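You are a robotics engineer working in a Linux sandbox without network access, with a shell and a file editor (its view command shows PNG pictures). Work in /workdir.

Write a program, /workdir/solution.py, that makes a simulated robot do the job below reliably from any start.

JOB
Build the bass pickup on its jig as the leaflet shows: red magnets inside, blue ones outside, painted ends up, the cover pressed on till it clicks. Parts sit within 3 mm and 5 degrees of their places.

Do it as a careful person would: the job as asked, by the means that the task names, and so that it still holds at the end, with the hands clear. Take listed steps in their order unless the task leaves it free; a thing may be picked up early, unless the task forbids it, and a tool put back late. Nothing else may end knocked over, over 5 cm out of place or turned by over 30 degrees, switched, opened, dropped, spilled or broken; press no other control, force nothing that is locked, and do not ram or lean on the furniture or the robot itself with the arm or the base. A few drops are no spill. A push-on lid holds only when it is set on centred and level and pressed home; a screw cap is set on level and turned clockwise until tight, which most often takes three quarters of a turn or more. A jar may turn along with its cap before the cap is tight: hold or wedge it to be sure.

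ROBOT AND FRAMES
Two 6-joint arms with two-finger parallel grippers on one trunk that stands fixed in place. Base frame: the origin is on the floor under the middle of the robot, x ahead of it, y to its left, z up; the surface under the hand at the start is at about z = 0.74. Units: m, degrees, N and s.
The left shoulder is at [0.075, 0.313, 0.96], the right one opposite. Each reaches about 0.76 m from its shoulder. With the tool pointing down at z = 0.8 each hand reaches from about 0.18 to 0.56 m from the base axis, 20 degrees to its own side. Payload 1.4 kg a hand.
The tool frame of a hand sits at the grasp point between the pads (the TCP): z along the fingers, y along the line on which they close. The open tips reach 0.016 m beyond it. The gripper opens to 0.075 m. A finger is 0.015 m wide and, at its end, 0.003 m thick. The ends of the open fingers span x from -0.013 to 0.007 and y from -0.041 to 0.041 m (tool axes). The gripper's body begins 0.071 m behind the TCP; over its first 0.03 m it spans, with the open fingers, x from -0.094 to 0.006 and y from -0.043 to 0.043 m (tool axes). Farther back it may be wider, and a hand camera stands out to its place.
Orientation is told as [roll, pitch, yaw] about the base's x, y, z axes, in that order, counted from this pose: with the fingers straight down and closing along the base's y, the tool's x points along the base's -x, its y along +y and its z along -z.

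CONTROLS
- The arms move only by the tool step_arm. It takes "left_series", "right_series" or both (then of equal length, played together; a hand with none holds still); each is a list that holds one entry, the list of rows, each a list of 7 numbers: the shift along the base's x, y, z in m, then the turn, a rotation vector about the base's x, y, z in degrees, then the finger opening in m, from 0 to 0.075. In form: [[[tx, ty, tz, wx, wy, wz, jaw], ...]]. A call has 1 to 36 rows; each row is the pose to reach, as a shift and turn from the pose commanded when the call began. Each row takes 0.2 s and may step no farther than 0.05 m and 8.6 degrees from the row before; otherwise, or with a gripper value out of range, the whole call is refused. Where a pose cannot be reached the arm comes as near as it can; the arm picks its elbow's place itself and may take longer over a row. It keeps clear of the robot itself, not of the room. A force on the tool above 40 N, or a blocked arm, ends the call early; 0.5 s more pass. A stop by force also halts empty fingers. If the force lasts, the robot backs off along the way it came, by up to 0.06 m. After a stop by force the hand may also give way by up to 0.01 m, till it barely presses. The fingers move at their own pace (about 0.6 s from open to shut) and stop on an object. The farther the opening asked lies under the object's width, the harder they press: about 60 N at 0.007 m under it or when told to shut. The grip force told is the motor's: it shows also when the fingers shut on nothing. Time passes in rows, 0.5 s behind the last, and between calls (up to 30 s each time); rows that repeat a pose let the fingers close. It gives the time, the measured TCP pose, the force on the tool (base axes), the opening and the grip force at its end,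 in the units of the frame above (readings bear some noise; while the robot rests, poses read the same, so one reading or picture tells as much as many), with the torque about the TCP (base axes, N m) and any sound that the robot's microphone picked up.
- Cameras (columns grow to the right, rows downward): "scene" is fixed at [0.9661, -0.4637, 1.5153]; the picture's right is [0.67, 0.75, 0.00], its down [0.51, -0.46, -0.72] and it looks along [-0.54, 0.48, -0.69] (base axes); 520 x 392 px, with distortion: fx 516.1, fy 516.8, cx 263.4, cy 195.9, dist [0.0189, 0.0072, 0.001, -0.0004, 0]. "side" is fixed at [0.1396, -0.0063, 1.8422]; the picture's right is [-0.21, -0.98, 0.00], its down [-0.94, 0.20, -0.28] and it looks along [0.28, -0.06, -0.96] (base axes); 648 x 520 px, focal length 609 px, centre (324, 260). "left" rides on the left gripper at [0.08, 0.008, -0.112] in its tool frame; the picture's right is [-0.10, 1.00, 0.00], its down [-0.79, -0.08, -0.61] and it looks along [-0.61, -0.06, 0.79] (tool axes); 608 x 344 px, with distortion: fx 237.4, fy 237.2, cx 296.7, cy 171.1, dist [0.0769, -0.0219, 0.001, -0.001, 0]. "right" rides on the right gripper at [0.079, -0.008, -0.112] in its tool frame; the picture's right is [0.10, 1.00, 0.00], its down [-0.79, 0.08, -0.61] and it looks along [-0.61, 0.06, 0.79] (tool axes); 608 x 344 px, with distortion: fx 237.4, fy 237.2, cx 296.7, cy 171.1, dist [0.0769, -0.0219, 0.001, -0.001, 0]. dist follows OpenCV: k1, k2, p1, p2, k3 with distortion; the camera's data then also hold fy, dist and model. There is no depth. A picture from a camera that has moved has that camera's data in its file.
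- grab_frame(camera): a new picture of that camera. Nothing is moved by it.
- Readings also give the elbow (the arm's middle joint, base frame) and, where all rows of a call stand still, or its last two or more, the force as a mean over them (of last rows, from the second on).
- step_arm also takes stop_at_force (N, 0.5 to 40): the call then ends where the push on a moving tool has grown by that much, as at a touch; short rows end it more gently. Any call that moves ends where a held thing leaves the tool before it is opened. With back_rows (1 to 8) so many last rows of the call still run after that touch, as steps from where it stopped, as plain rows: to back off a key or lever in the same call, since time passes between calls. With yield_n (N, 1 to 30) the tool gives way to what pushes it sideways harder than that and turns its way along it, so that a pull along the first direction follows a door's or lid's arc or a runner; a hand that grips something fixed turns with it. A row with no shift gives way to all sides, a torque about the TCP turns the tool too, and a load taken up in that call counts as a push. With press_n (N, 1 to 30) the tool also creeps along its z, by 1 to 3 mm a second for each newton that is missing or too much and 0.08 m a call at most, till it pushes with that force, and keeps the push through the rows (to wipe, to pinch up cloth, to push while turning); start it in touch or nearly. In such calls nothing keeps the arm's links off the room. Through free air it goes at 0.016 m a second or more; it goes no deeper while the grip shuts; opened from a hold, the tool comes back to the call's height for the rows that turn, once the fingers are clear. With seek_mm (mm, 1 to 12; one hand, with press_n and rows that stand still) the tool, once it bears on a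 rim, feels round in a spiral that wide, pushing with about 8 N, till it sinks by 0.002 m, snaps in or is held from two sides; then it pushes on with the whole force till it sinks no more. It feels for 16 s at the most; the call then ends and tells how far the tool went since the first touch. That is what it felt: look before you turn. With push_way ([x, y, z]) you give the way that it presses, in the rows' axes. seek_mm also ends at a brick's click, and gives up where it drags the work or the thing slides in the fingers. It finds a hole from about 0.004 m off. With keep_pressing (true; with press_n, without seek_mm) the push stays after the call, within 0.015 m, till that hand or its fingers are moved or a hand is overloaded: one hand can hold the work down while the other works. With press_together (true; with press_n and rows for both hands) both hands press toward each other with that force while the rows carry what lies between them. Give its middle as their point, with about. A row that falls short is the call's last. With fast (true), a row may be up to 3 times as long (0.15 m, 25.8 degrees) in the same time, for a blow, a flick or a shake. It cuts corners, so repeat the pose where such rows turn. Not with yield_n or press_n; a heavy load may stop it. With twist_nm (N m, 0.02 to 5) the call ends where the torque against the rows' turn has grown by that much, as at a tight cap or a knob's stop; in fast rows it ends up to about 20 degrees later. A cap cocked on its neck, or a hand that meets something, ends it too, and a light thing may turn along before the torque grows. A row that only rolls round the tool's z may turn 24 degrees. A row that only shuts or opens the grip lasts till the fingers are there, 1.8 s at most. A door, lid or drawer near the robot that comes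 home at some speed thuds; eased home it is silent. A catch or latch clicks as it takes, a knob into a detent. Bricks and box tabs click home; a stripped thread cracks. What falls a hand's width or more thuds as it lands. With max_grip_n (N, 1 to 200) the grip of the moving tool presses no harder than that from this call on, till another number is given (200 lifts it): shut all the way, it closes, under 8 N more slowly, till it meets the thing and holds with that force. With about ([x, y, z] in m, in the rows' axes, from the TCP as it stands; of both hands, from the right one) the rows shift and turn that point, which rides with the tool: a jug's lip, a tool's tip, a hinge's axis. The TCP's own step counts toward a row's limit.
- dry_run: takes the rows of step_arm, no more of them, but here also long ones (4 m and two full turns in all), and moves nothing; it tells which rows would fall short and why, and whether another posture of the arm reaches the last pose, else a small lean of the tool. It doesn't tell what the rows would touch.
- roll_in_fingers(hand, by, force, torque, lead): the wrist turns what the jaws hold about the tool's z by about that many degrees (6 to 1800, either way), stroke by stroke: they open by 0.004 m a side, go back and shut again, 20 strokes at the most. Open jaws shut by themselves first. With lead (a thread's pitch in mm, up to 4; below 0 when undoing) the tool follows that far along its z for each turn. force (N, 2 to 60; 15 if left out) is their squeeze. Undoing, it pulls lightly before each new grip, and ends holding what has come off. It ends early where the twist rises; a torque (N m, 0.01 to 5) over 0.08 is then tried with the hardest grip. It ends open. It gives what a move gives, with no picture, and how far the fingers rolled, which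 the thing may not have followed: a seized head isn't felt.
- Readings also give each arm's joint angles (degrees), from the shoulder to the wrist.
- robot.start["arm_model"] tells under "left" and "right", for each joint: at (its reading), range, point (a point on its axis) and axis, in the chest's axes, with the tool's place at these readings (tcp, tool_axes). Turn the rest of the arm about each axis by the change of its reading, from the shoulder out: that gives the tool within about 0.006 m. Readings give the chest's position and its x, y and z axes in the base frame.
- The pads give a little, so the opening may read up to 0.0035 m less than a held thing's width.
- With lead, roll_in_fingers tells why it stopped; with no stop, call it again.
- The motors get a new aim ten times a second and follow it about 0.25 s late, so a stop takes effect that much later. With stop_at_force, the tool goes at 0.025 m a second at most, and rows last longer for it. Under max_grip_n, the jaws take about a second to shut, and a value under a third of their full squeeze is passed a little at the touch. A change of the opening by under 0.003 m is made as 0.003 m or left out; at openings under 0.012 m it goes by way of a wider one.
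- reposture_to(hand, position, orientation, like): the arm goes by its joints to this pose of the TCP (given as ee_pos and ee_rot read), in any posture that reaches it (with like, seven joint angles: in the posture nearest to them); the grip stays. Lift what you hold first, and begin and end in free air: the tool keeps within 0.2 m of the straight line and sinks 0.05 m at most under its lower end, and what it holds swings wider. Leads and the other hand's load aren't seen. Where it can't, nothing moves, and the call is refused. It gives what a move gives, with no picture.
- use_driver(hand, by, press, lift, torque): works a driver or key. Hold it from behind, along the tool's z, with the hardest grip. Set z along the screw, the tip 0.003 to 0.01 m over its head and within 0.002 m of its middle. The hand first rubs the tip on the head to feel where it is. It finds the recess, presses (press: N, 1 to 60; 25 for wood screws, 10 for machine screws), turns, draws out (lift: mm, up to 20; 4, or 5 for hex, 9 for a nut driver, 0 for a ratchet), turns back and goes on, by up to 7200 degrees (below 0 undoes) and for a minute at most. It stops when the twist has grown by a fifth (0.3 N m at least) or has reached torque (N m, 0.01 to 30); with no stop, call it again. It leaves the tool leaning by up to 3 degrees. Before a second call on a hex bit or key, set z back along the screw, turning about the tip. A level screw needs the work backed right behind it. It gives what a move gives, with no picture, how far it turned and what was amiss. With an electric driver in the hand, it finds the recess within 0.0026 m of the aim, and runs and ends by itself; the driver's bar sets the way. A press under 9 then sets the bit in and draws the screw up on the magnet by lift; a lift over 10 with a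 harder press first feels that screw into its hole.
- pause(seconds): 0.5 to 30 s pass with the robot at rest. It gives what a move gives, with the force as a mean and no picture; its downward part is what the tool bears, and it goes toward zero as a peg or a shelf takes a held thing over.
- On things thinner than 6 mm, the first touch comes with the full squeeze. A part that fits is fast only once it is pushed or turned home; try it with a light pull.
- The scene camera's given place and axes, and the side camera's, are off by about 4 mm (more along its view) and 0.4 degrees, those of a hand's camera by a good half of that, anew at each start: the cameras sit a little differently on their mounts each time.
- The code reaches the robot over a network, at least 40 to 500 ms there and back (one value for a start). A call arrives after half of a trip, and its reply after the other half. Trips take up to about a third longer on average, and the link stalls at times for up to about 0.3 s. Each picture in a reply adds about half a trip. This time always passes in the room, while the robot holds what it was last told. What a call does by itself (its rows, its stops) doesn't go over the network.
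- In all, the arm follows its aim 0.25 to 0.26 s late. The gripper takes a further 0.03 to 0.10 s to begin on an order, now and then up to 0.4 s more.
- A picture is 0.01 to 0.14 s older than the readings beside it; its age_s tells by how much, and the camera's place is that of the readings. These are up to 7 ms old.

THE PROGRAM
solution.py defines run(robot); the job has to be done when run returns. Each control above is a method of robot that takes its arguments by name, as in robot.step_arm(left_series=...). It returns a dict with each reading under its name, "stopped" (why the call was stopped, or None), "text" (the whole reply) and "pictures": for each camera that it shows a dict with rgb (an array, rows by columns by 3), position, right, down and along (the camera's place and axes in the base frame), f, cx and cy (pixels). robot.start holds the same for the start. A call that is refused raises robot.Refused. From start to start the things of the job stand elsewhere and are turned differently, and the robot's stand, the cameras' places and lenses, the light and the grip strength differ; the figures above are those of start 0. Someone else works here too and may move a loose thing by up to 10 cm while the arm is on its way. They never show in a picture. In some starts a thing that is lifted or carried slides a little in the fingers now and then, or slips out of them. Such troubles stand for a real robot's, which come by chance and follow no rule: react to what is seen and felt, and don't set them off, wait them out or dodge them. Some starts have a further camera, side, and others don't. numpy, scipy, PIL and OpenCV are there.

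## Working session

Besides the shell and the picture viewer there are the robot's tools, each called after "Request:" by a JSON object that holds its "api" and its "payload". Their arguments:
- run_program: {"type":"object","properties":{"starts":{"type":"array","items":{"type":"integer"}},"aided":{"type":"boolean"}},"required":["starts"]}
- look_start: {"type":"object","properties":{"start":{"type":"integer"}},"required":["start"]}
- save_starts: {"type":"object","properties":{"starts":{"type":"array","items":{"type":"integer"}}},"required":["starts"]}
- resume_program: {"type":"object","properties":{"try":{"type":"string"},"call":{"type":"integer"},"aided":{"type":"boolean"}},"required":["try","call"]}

Start 0 reads:
t: 0.0
left_ee_pos: [0.2995, 0.5478, 0.9592]
left_ee_rot: [0.9, -0.2, 0.6]
left_wrist_force: [0.0, 0.0, 0.5]
left_moment: [0.0, -0.01, 0.05]
left_finger_gap: 0.0751
left_grip_force: 0.0
left_joint angles: [-41.0, 22.6, 0.0, 82.1, 74.6, 90.5, -40.4]
left_elbow: [0.1519, 0.38, 1.204]
right_ee_pos: [0.2777, -0.4393, 0.9568]
right_ee_rot: [0.4, 1.1, -0.4]
right_wrist_force: [0.4, -0.1, 0.1]
right_moment: [-0.01, -0.01, 0.0]
right_finger_gap: 0.0751
right_grip_force: 0.1
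right_joint angles: [-27.9, 6.7, 0.0, 103.0, 71.5, 90.2, -27.5]
right_elbow: [0.105, -0.3239, 1.2221]
chest position: [-0.0, -0.0002, 0.9599]
chest axes: [[1.0, 0.0, 0.0], [0.0, 1.0, 0.0], [0.0, 0.0, 1.0]]
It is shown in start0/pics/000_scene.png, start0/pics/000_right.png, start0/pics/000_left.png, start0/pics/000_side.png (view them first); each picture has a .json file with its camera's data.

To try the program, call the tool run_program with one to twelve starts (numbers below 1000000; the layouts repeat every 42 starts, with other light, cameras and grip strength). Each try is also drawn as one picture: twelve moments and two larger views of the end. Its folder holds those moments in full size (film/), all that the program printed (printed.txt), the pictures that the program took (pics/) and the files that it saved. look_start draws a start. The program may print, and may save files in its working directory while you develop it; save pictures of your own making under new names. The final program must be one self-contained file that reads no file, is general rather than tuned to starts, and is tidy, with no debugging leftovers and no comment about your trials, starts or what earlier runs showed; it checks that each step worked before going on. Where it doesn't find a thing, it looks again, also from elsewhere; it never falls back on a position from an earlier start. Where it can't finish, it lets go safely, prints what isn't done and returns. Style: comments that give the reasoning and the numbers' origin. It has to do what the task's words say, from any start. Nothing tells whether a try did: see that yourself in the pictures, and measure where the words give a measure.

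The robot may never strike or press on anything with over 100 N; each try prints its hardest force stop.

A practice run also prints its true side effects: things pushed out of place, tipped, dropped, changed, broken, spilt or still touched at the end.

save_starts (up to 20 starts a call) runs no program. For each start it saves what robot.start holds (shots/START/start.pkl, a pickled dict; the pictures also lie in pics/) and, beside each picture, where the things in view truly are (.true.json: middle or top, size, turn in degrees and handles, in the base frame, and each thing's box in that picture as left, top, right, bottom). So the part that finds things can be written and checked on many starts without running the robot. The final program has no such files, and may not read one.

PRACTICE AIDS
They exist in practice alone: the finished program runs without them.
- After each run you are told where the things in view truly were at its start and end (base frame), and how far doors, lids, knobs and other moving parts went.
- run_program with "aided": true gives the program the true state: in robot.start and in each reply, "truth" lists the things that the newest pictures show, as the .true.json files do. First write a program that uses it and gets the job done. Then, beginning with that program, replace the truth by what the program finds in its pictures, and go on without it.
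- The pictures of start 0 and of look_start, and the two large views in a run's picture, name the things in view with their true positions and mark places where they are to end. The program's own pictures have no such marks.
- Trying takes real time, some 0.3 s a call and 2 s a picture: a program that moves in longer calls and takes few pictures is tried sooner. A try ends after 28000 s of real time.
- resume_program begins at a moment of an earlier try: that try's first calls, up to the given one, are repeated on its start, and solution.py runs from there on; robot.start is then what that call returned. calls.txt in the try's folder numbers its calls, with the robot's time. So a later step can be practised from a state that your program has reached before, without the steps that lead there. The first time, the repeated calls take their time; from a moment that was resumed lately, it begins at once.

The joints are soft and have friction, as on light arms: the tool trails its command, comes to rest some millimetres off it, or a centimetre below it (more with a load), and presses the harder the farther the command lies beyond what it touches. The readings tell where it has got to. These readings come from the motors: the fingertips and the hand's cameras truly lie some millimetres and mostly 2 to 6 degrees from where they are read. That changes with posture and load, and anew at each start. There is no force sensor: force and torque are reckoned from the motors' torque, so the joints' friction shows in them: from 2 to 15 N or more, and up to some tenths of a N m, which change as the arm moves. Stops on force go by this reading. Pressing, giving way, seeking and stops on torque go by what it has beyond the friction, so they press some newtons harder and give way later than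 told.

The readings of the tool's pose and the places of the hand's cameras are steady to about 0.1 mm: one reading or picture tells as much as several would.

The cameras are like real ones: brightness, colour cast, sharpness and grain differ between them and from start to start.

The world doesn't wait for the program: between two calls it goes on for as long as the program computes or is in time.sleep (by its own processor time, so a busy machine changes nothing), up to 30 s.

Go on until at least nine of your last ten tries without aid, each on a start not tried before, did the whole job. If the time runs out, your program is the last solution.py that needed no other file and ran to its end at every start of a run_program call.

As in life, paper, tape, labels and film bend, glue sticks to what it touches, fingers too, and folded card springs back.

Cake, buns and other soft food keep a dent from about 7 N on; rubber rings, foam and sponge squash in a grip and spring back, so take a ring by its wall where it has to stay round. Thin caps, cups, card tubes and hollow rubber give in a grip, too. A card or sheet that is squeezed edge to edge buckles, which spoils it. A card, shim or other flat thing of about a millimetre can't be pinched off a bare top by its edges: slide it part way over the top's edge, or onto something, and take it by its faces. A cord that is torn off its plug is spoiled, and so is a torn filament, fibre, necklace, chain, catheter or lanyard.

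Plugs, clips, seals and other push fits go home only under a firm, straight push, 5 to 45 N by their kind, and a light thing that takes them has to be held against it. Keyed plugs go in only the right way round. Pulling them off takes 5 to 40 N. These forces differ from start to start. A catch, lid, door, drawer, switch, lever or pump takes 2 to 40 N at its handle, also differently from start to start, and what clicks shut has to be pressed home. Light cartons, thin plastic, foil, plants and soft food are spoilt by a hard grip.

```bash
cd /workdir; ls -laR . | head -50; cat start0/pics/*.json; nproc; free -g; python3 -c "import cv2, scipy, numpy; print(cv2.__version__, scipy.__version__, numpy.__version__)"
```

```text
.:
total 16
drwxr-xr-x  4 agent agent 4096 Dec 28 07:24 .
drwxr-xr-x 22 root  root  4096 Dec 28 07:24 ..
drwxr-xr-x  2 agent agent 4096 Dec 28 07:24 pics
drwxr-xr-x  3 agent agent 4096 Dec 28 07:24 start0

./pics:
total 8
drwxr-xr-x 2 agent agent 4096 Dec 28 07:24 .
drwxr-xr-x 4 agent agent 4096 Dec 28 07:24 ..

./start0:
total 12
drwxr-xr-x 3 agent agent 4096 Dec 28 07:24 .
drwxr-xr-x 4 agent agent 4096 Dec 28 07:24 ..
drwxr-xr-x 2 agent agent 4096 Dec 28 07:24 pics

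./start0/pics:
total 1440
drwxr-xr-x 2 agent agent   4096 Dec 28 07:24 .
drwxr-xr-x 3 agent agent   4096 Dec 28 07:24 ..
-rw-r--r-- 1 agent agent    272 Jan  1  1970 000_left.json
-rw-r--r-- 1 agent agent 301030 Jan  1  1970 000_left.png
-rw-r--r-- 1 agent agent    275 Jan  1  1970 000_right.json
-rw-r--r-- 1 agent agent 328342 Jan  1  1970 000_right.png
-rw-r--r-- 1 agent agent    275 Jan  1  1970 000_scene.json
-rw-r--r-- 1 agent agent 320937 Jan  1  1970 000_scene.png
-rw-r--r-- 1 agent agent    200 Jan  1  1970 000_side.json
-rw-r--r-- 1 agent agent 488258 Jan  1  1970 000_side.png
{"position": [0.2194, 0.5528, 1.0706], "right": [0.0875, 0.9961, 0.015], "down": [0.7853, -0.0782, 0.6142], "along": [0.613, -0.042, -0.789], "f": 237.4, "cx": 296.7, "cy": 171.1, "fy": 237.2, "dist": [0.0769, -0.0219, 0.001, -0.001, 0], "model": "radial", "age_s": 0.105}{"position": [0.2002, -0.4464, 1.0696], "right": [-0.0895, 0.996, 0.0072], "down": [0.7991, 0.0676, 0.5973], "along": [0.5944, 0.0592, -0.8019], "f": 237.4, "cx": 296.7, "cy": 171.1, "fy": 237.2, "dist": [0.0769, -0.0219, 0.001, -0.001, 0], "model": "radial", "age_s": 0.099}{"position": [0.9661, -0.4637, 1.5153], "right": [0.6668, 0.7452, 0.0], "down": [0.5139, -0.4598, -0.7242], "along": [-0.5397, 0.4829, -0.6896], "f": 516.1, "cx": 263.4, "cy": 195.9, "fy": 516.8, "dist": [0.0189, 0.0072, 0.001, -0.0004, 0], "model": "radial", "age_s": 0.115}{"position": [0.1396, -0.0063, 1.8422], "right": [-0.2109, -0.9775, 0.0], "down": [-0.9377, 0.2023, -0.2826], "along": [0.2762, -0.0596, -0.9592], "f": 608.9, "cx": 324.0, "cy": 260.0, "age_s": 0.119}2
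               total        used        free      shared  buff/cache   available
Mem:               3           0           3           0           0           3
Swap:              0           0           0
4.12.0 1.16.1 2.3.5
```

View /workdir/start0/pics/000_scene.png

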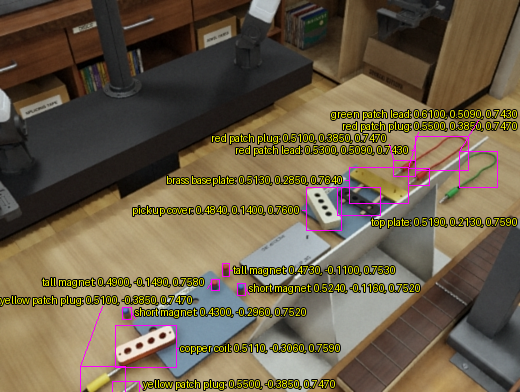

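View /workdir/start0/pics/000_right.png

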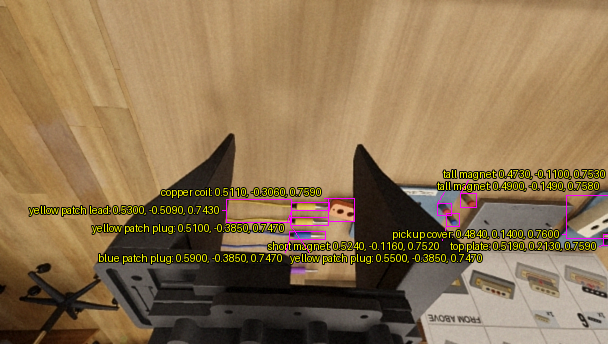

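View /workdir/start0/pics/000_left.png

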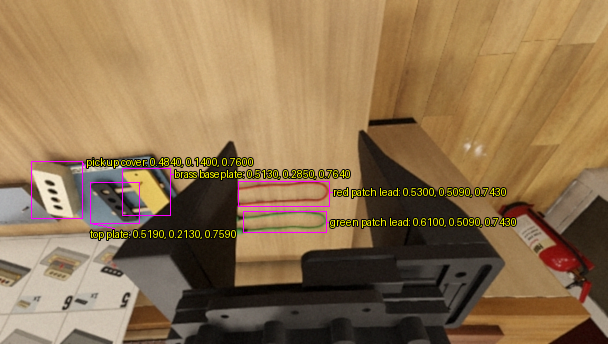

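View /workdir/start0/pics/000_side.png

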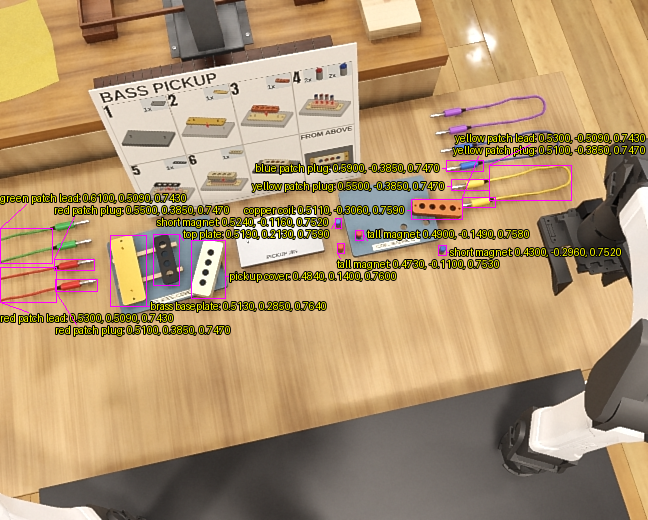

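Request:
{"api": "save_starts", "payload": {"starts": [0,1,2,3,4,5,6,7,8,9,10,11,12,13,14,15,16,17,18,19]}}

```text
shots/0: start.pkl, pics/000_scene.true.json, pics/000_right.true.json, pics/000_left.true.json, pics/000_side.true.json
shots/1: start.pkl, pics/000_scene.true.json, pics/000_right.true.json, pics/000_left.true.json, pics/000_side.true.json
shots/2: start.pkl, pics/000_scene.true.json, pics/000_right.true.json, pics/000_left.true.json, pics/000_side.true.json
shots/3: start.pkl, pics/000_scene.true.json, pics/000_right.true.json, pics/000_left.true.json, pics/000_side.true.json
shots/4: start.pkl, pics/000_scene.true.json, pics/000_right.true.json, pics/000_left.true.json, pics/000_side.true.json
shots/5: start.pkl, pics/000_scene.true.json, pics/000_right.true.json, pics/000_left.true.json, pics/000_side.true.json
shots/6: start.pkl, pics/000_scene.true.json, pics/000_right.true.json, pics/000_left.true.json, pics/000_side.true.json
shots/7: start.pkl, pics/000_scene.true.json, pics/000_right.true.json, pics/000_left.true.json, pics/000_side.true.json
shots/8: start.pkl, pics/000_scene.true.json, pics/000_right.true.json, pics/000_left.true.json, pics/000_side.true.json
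shots/9: start.pkl, pics/000_scene.true.json, pics/000_right.true.json, pics/000_left.true.json, pics/000_side.true.json
shots/10: start.pkl, pics/000_scene.true.json, pics/000_right.true.json, pics/000_left.true.json, pics/000_side.true.json
shots/11: start.pkl, pics/000_scene.true.json, pics/000_right.true.json, pics/000_left.true.json, pics/000_side.true.json
shots/12: start.pkl, pics/000_scene.true.json, pics/000_right.true.json, pics/000_left.true.json, pics/000_side.true.json
shots/13: start.pkl, pics/000_scene.true.json, pics/000_right.true.json, pics/000_left.true.json, pics/000_side.true.json
shots/14: start.pkl, pics/000_scene.true.json, pics/000_right.true.json, pics/000_left.true.json, pics/000_side.true.json
shots/15: start.pkl, pics/000_scene.true.json, pics/000_right.true.json, pics/000_left.true.json, pics/000_side.true.json
shots/16: start.pkl, pics/000_scene.true.json, pics/000_right.true.json, pics/000_left.true.json, pics/000_side.true.json
shots/17: start.pkl, pics/000_scene.true.json, pics/000_right.true.json, pics/000_left.true.json, pics/000_side.true.json
shots/18: start.pkl, pics/000_scene.true.json, pics/000_right.true.json, pics/000_left.true.json, pics/000_side.true.json
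shots/19: start.pkl, pics/000_scene.true.json, pics/000_right.true.json, pics/000_left.true.json, pics/000_side.true.json
```

Request:
{"api": "look_start", "payload": {"start": 1}}

```text
t: 0.0
left_ee_pos: [0.2653, 0.058, 0.992]
left_ee_rot: [-0.7, 0.0, -0.5]
left_wrist_force: [0.1, 0.8, 0.8]
left_moment: [0.0, -0.02, 0.02]
left_finger_gap: 0.075
left_grip_force: 0.0
left_joint angles: [43.9, 16.3, 0.0, 83.2, 80.0, 89.5, 43.4]
left_elbow: [0.128, 0.2351, 1.213]
right_ee_pos: [0.248, -0.4838, 1.0228]
right_ee_rot: [-0.5, 0.0, -0.3]
right_wrist_force: [0.3, -0.1, 0.2]
right_moment: [0.02, 0.03, 0.02]
right_finger_gap: 0.075
right_grip_force: 0.1
right_joint angles: [-38.1, 5.6, 0.0, 89.0, 85.1, 90.4, -37.9]
right_elbow: [0.0961, -0.328, 1.223]
chest position: [-0.0, -0.0, 0.9601]
chest axes: [[1.0, -0.0004, 0.0], [0.0004, 1.0, 0.0], [0.0, 0.0, 1.0]]
pictures: runs/002_start1/pics/000_scene.png, runs/002_start1/pics/000_right.png, runs/002_start1/pics/000_left.png, runs/002_start1/pics/000_side.png
```

```bash
cd /workdir; ls shots/0 shots/0/pics; cat shots/0/pics/000_side.true.json; echo; python3 -c "
import pickle
s=pickle.load(open('shots/0/start.pkl','rb'))
for k,v in s.items():
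    if k=='pictures':
        for c,p in v.items(): print(c,{a:(b if a!='rgb' else b.shape) for a,b in p.items()})
    else: print(k,repr(v))
"
```

```text
shots/0:
pics
start.pkl

shots/0/pics:
000_left.json
000_left.png
000_left.true.json
000_right.json
000_right.png
000_right.true.json
000_scene.json
000_scene.png
000_scene.true.json
000_side.json
000_side.png
000_side.true.json
{"time_s": 0.0, "things": [{"name": "brass baseplate", "centre": [0.513, 0.285, 0.764], "size": [0.13, 0.042, 0.015], "yaw": 5.0, "tilt": 0, "foot_top_z": [0.757, 0.772], "box": [110, 235, 146, 306]}, {"name": "copper coil", "centre": [0.511, -0.306, 0.759], "size": [0.095, 0.03, 0.014], "yaw": -106.0, "tilt": 2, "foot_top_z": [0.75, 0.768], "box": [411, 199, 462, 219]}, {"name": "short magnet", "centre": [0.524, -0.116, 0.752], "size": [0.012, 0.012, 0.023], "yaw": -8.0, "tilt": 0, "foot_top_z": [0.74, 0.763], "box": [335, 218, 341, 228]}, {"name": "tall magnet", "centre": [0.49, -0.149, 0.758], "size": [0.012, 0.012, 0.026], "yaw": -90.0, "tilt": 0, "foot_top_z": [0.745, 0.771], "box": [355, 230, 363, 240]}, {"name": "tall magnet", "centre": [0.473, -0.11, 0.753], "size": [0.012, 0.012, 0.026], "yaw": 113.0, "tilt": 0, "foot_top_z": [0.74, 0.766], "box": [337, 243, 344, 253]}, {"name": "short magnet", "centre": [0.43, -0.296, 0.752], "size": [0.012, 0.012, 0.023], "yaw": -108.0, "tilt": 0, "foot_top_z": [0.74, 0.763], "box": [438, 245, 446, 255]}, {"name": "top plate", "centre": [0.519, 0.213, 0.759], "size": [0.096, 0.03, 0.004], "yaw": 5.0, "tilt": 0, "foot_top_z": [0.757, 0.761], "box": [153, 234, 179, 285]}, {"name": "pickup cover", "centre": [0.484, 0.14, 0.76], "size": [0.103, 0.037, 0.021], "yaw": -23.0, "tilt": 0, "foot_top_z": [0.75, 0.771], "box": [191, 240, 225, 298]}, {"name": "yellow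 patch plug", "centre": [0.51, -0.385, 0.747], "size": [0.014, 0.014, 0.075], "yaw": -85.0, "tilt": 90, "foot_top_z": [0.74, 0.754], "box": [462, 197, 495, 207]}, {"name": "red patch lead", "centre": [0.53, 0.509, 0.743], "corners": [[0.51, 0.421, 0.747], [0.55, 0.421, 0.747], [0.546, 0.586, 0.742], [0.515, 0.583, 0.742]], "top_z": 0.747, "box": [0, 267, 56, 302]}, {"name": "red patch plug", "centre": [0.51, 0.385, 0.747], "size": [0.014, 0.014, 0.075], "yaw": -178.0, "tilt": 90, "foot_top_z": [0.74, 0.754], "box": [55, 279, 97, 291]}, {"name": "yellow patch lead", "centre": [0.53, -0.509, 0.743], "corners": [[0.514, -0.578, 0.742], [0.549, -0.58, 0.742], [0.55, -0.421, 0.747], [0.51, -0.421, 0.747]], "top_z": 0.747, "box": [489, 165, 571, 200]}, {"name": "yellow patch plug", "centre": [0.55, -0.385, 0.747], "size": [0.014, 0.014, 0.075], "yaw": 2.0, "tilt": 90, "foot_top_z": [0.74, 0.754], "box": [451, 179, 489, 190]}, {"name": "red patch plug", "centre": [0.55, 0.385, 0.747], "size": [0.014, 0.014, 0.075], "yaw": -178.0, "tilt": 90, "foot_top_z": [0.74, 0.754], "box": [54, 259, 94, 270]}, {"name": "blue patch plug", "centre": [0.59, -0.385, 0.747], "size": [0.014, 0.014, 0.075], "yaw": 2.0, "tilt": 90, "foot_top_z": [0.74, 0.754], "box": [446, 160, 483, 171]}, {"name": "green patch lead", "centre": [0.61, 0.509, 0.743], "corners": [[0.59, 0.421, 0.747], [0.63, 0.421, 0.747], [0.629, 0.581, 0.742], [0.598, 0.581, 0.742]], "top_z": 0.747, "box": [0, 228, 52, 263]}]}
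stopped None
text 't: 0.0\nleft_ee_pos: [0.2995, 0.5478, 0.9592]\nleft_ee_rot: [0.9, -0.2, 0.6]\nleft_wrist_force: [0.0, 0.0, 0.5]\nleft_moment: [0.0, -0.01, 0.05]\nleft_finger_gap: 0.0751\nleft_grip_force: 0.0\nleft_joint angles: [-41.0, 22.6, 0.0, 82.1, 74.6, 90.5, -40.4]\nleft_elbow: [0.1519, 0.38, 1.204]\nright_ee_pos: [0.2777, -0.4393, 0.9568]\nright_ee_rot: [0.4, 1.1, -0.4]\nright_wrist_force: [0.4, -0.1, 0.1]\nright_moment: [-0.01, -0.01, 0.0]\nright_finger_gap: 0.0751\nright_grip_force: 0.1\nright_joint angles: [-27.9, 6.7, 0.0, 103.0, 71.5, 90.2, -27.5]\nright_elbow: [0.105, -0.3239, 1.2221]\nchest position: [-0.0, -0.0002, 0.9599]\nchest axes: [[1.0, 0.0, 0.0], [0.0, 1.0, 0.0], [0.0, 0.0, 1.0]]'
t 0.0
left_ee_pos [0.2995, 0.5478, 0.9592]
left_ee_rot [0.9, -0.2, 0.6]
left_wrist_force [0.0, 0.0, 0.5]
left_moment [0.0, -0.01, 0.05]
left_finger_gap 0.0751
left_grip_force 0.0
left_joint angles [-41.0, 22.6, 0.0, 82.1, 74.6, 90.5, -40.4]
left_elbow [0.1519, 0.38, 1.204]
right_ee_pos [0.2777, -0.4393, 0.9568]
right_ee_rot [0.4, 1.1, -0.4]
right_wrist_force [0.4, -0.1, 0.1]
right_moment [-0.01, -0.01, 0.0]
right_finger_gap 0.0751
right_grip_force 0.1
right_joint angles [-27.9, 6.7, 0.0, 103.0, 71.5, 90.2, -27.5]
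right_elbow [0.105, -0.3239, 1.2221]
chest position [-0.0, -0.0002, 0.9599]
chest axes [[1.0, 0.0, 0.0], [0.0, 1.0, 0.0], [0.0, 0.0, 1.0]]
scene {'position': array([ 0.9661, -0.4637,  1.5153]), 'right': array([0.6668, 0.7452, 0.    ]), 'down': array([ 0.5139, -0.4598, -0.7242]), 'along': array([-0.5397,  0.4829, -0.6896]), 'f': 516.1, 'cx': 263.4, 'cy': 195.9, 'fy': 516.8, 'dist': array([ 0.0189,  0.0072,  0.001 , -0.0004,  0.    ]), 'model': 'radial', 'age_s': 0.115, 'rgb': (392, 520, 3)}
right {'position': array([ 0.2002, -0.4464,  1.0696]), 'right': array([-0.0895,  0.996 ,  0.0072]), 'down': array([0.7991, 0.0676, 0.5973]), 'along': array([ 0.5944,  0.0592, -0.8019]), 'f': 237.4, 'cx': 296.7, 'cy': 171.1, 'fy': 237.2, 'dist': array([ 0.0769, -0.0219,  0.001 , -0.001 ,  0.    ]), 'model': 'radial', 'age_s': 0.099, 'rgb': (344, 608, 3)}
left {'position': array([0.2194, 0.5528, 1.0706]), 'right': array([0.0875, 0.9961, 0.015 ]), 'down': array([ 0.7853, -0.0782,  0.6142]), 'along': array([ 0.613, -0.042, -0.789]), 'f': 237.4, 'cx': 296.7, 'cy': 171.1, 'fy': 237.2, 'dist': array([ 0.0769, -0.0219,  0.001 , -0.001 ,  0.    ]), 'model': 'radial', 'age_s': 0.105, 'rgb': (344, 608, 3)}
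side {'position': array([ 0.1396, -0.0063,  1.8422]), 'right': array([-0.2109, -0.9775,  0.    ]), 'down': array([-0.9377,  0.2023, -0.2826]), 'along': array([ 0.2762, -0.0596, -0.9592]), 'f': 608.9, 'cx': 324.0, 'cy': 260.0, 'age_s': 0.119, 'rgb': (520, 648, 3)}
arm_model {'left': {'at': [-40.96, 22.59, 0.01, 82.11, 74.56, 90.53, -40.37], 'range': [[-148.0, 173.0], [-88.0, 118.0], [0.0, 0.0], [2.0, 175.0], [-88.0, 88.0], [2.0, 178.0], [-118.0, 118.0]], 'point': [[0.06, 0.3, -0.0409], [0.0751, 0.3131, 0.0], [0.0751, 0.3131, 0.0], [0.1517, 0.3796, 0.2437], [0.3421, 0.5449, 0.2396], [0.3727, 0.5715, 0.1662], [0.343, 0.5461, 0.1303]], 'axis': [[0.0, 0.0, -1.0], [-0.6556, 0.7551, 0.0], [0.0, 0.0, 0.0], [-0.6556, 0.7551, 0.0], [-0.6556, 0.7551, 0.0], [0.7551, 0.6555, 0.013], [-0.0038, -0.0155, 0.9999]], 'slides': [False, False, False, False, False, False, False], 'tcp': [0.2995, 0.5477, -0.0008], 'tool_axes': [[-0.9999, -0.0104, -0.0039], [-0.0105, 0.9998, 0.0154], [0.0038, 0.0155, -0.9999]]}, 'right': {'at': [-27.94, 6.67, 0.0, 103.0, 71.5, 90.21, -27.52], 'range': [[-148.0, 173.0], [-88.0, 118.0], [0.0, 0.0], [2.0, 175.0], [-88.0, 88.0], [2.0, 178.0], [-118.0, 118.0]], 'point': [[0.06, -0.3, -0.0409], [0.0777, -0.3093, 0.0], [0.0777, -0.3093, 0.0], [0.1048, -0.3237, 0.2622], [0.3264, -0.4413, 0.2363], [0.36, -0.4591, 0.1615], [0.3244, -0.4404, 0.127]], 'axis': [[0.0, 0.0, 1.0], [0.4686, 0.8834, 0.0], [0.0, 0.0, 0.0], [0.4686, 0.8834, 0.0], [0.4686, 0.8834, 0.0], [-0.8832, 0.4685, 0.0203], [-0.0197, 0.0063, -0.9998]], 'slides': [False, False, False, False, False, False, False], 'tcp': [0.2778, -0.4392, -0.0031], 'tool_axes': [[-0.9998, 0.0073, 0.0197], [0.0075, 1.0, 0.0062], [-0.0197, 0.0063, -0.9998]]}}
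```

View /workdir/runs/002_start1/pics/000_side.png

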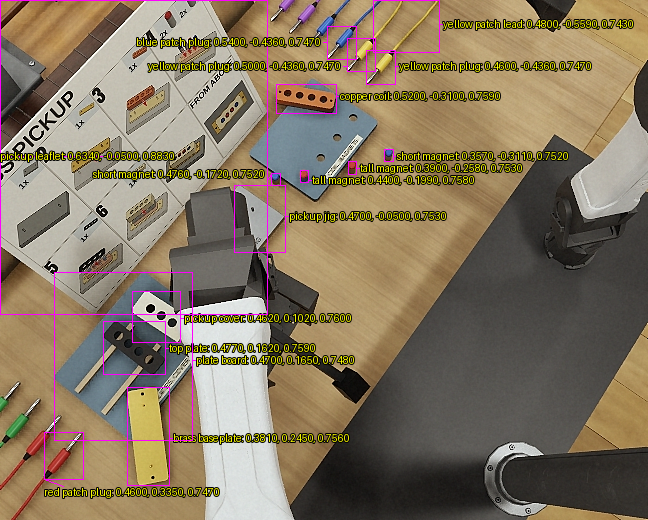

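View /workdir/runs/002_start1/pics/000_scene.png

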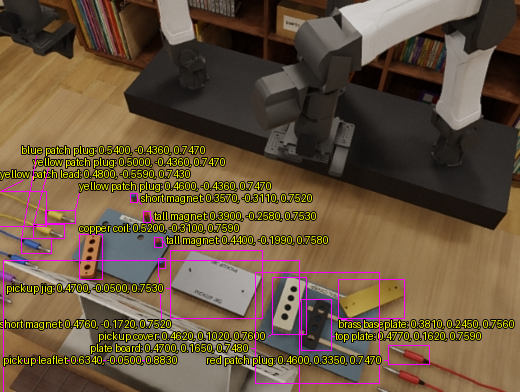

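Request:
{"api": "save_starts", "payload": {"starts": [20,21,22,23,24,25,26,27,28,29,30,31,32,33,34,35,36,37,38,39]}}

```text
shots/20: start.pkl, pics/000_scene.true.json, pics/000_right.true.json, pics/000_left.true.json, pics/000_side.true.json
shots/21: start.pkl, pics/000_scene.true.json, pics/000_right.true.json, pics/000_left.true.json, pics/000_side.true.json
shots/22: start.pkl, pics/000_scene.true.json, pics/000_right.true.json, pics/000_left.true.json, pics/000_side.true.json
shots/23: start.pkl, pics/000_scene.true.json, pics/000_right.true.json, pics/000_left.true.json, pics/000_side.true.json
shots/24: start.pkl, pics/000_scene.true.json, pics/000_right.true.json, pics/000_left.true.json, pics/000_side.true.json
shots/25: start.pkl, pics/000_scene.true.json, pics/000_right.true.json, pics/000_left.true.json, pics/000_side.true.json
shots/26: start.pkl, pics/000_scene.true.json, pics/000_right.true.json, pics/000_left.true.json, pics/000_side.true.json
shots/27: start.pkl, pics/000_scene.true.json, pics/000_right.true.json, pics/000_left.true.json, pics/000_side.true.json
shots/28: start.pkl, pics/000_scene.true.json, pics/000_right.true.json, pics/000_left.true.json, pics/000_side.true.json
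shots/29: start.pkl, pics/000_scene.true.json, pics/000_right.true.json, pics/000_left.true.json, pics/000_side.true.json
shots/30: start.pkl, pics/000_scene.true.json, pics/000_right.true.json, pics/000_left.true.json, pics/000_side.true.json
shots/31: start.pkl, pics/000_scene.true.json, pics/000_right.true.json, pics/000_left.true.json, pics/000_side.true.json
shots/32: start.pkl, pics/000_scene.true.json, pics/000_right.true.json, pics/000_left.true.json, pics/000_side.true.json
shots/33: start.pkl, pics/000_scene.true.json, pics/000_right.true.json, pics/000_left.true.json, pics/000_side.true.json
shots/34: start.pkl, pics/000_scene.true.json, pics/000_right.true.json, pics/000_left.true.json, pics/000_side.true.json
shots/35: start.pkl, pics/000_scene.true.json, pics/000_right.true.json, pics/000_left.true.json, pics/000_side.true.json
shots/36: start.pkl, pics/000_scene.true.json, pics/000_right.true.json, pics/000_left.true.json, pics/000_side.true.json
shots/37: start.pkl, pics/000_scene.true.json, pics/000_right.true.json, pics/000_left.true.json, pics/000_side.true.json
shots/38: start.pkl, pics/000_scene.true.json, pics/000_right.true.json, pics/000_left.true.json, pics/000_side.true.json
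shots/39: start.pkl, pics/000_scene.true.json, pics/000_right.true.json, pics/000_left.true.json, pics/000_side.true.json
```

Request:
{"api": "save_starts", "payload": {"starts": [40,41,42,43,44,84,85]}}

```text
shots/40: start.pkl, pics/000_scene.true.json, pics/000_right.true.json, pics/000_left.true.json, pics/000_side.true.json
shots/41: start.pkl, pics/000_scene.true.json, pics/000_right.true.json, pics/000_left.true.json, pics/000_side.true.json
shots/42: start.pkl, pics/000_scene.true.json, pics/000_right.true.json, pics/000_left.true.json, pics/000_side.true.json
shots/43: start.pkl, pics/000_scene.true.json, pics/000_right.true.json, pics/000_left.true.json, pics/000_side.true.json
shots/44: start.pkl, pics/000_scene.true.json, pics/000_right.true.json, pics/000_left.true.json, pics/000_side.true.json
shots/84: start.pkl, pics/000_scene.true.json, pics/000_right.true.json, pics/000_left.true.json, pics/000_side.true.json
shots/85: start.pkl, pics/000_scene.true.json, pics/000_right.true.json, pics/000_left.true.json, pics/000_side.true.json
```

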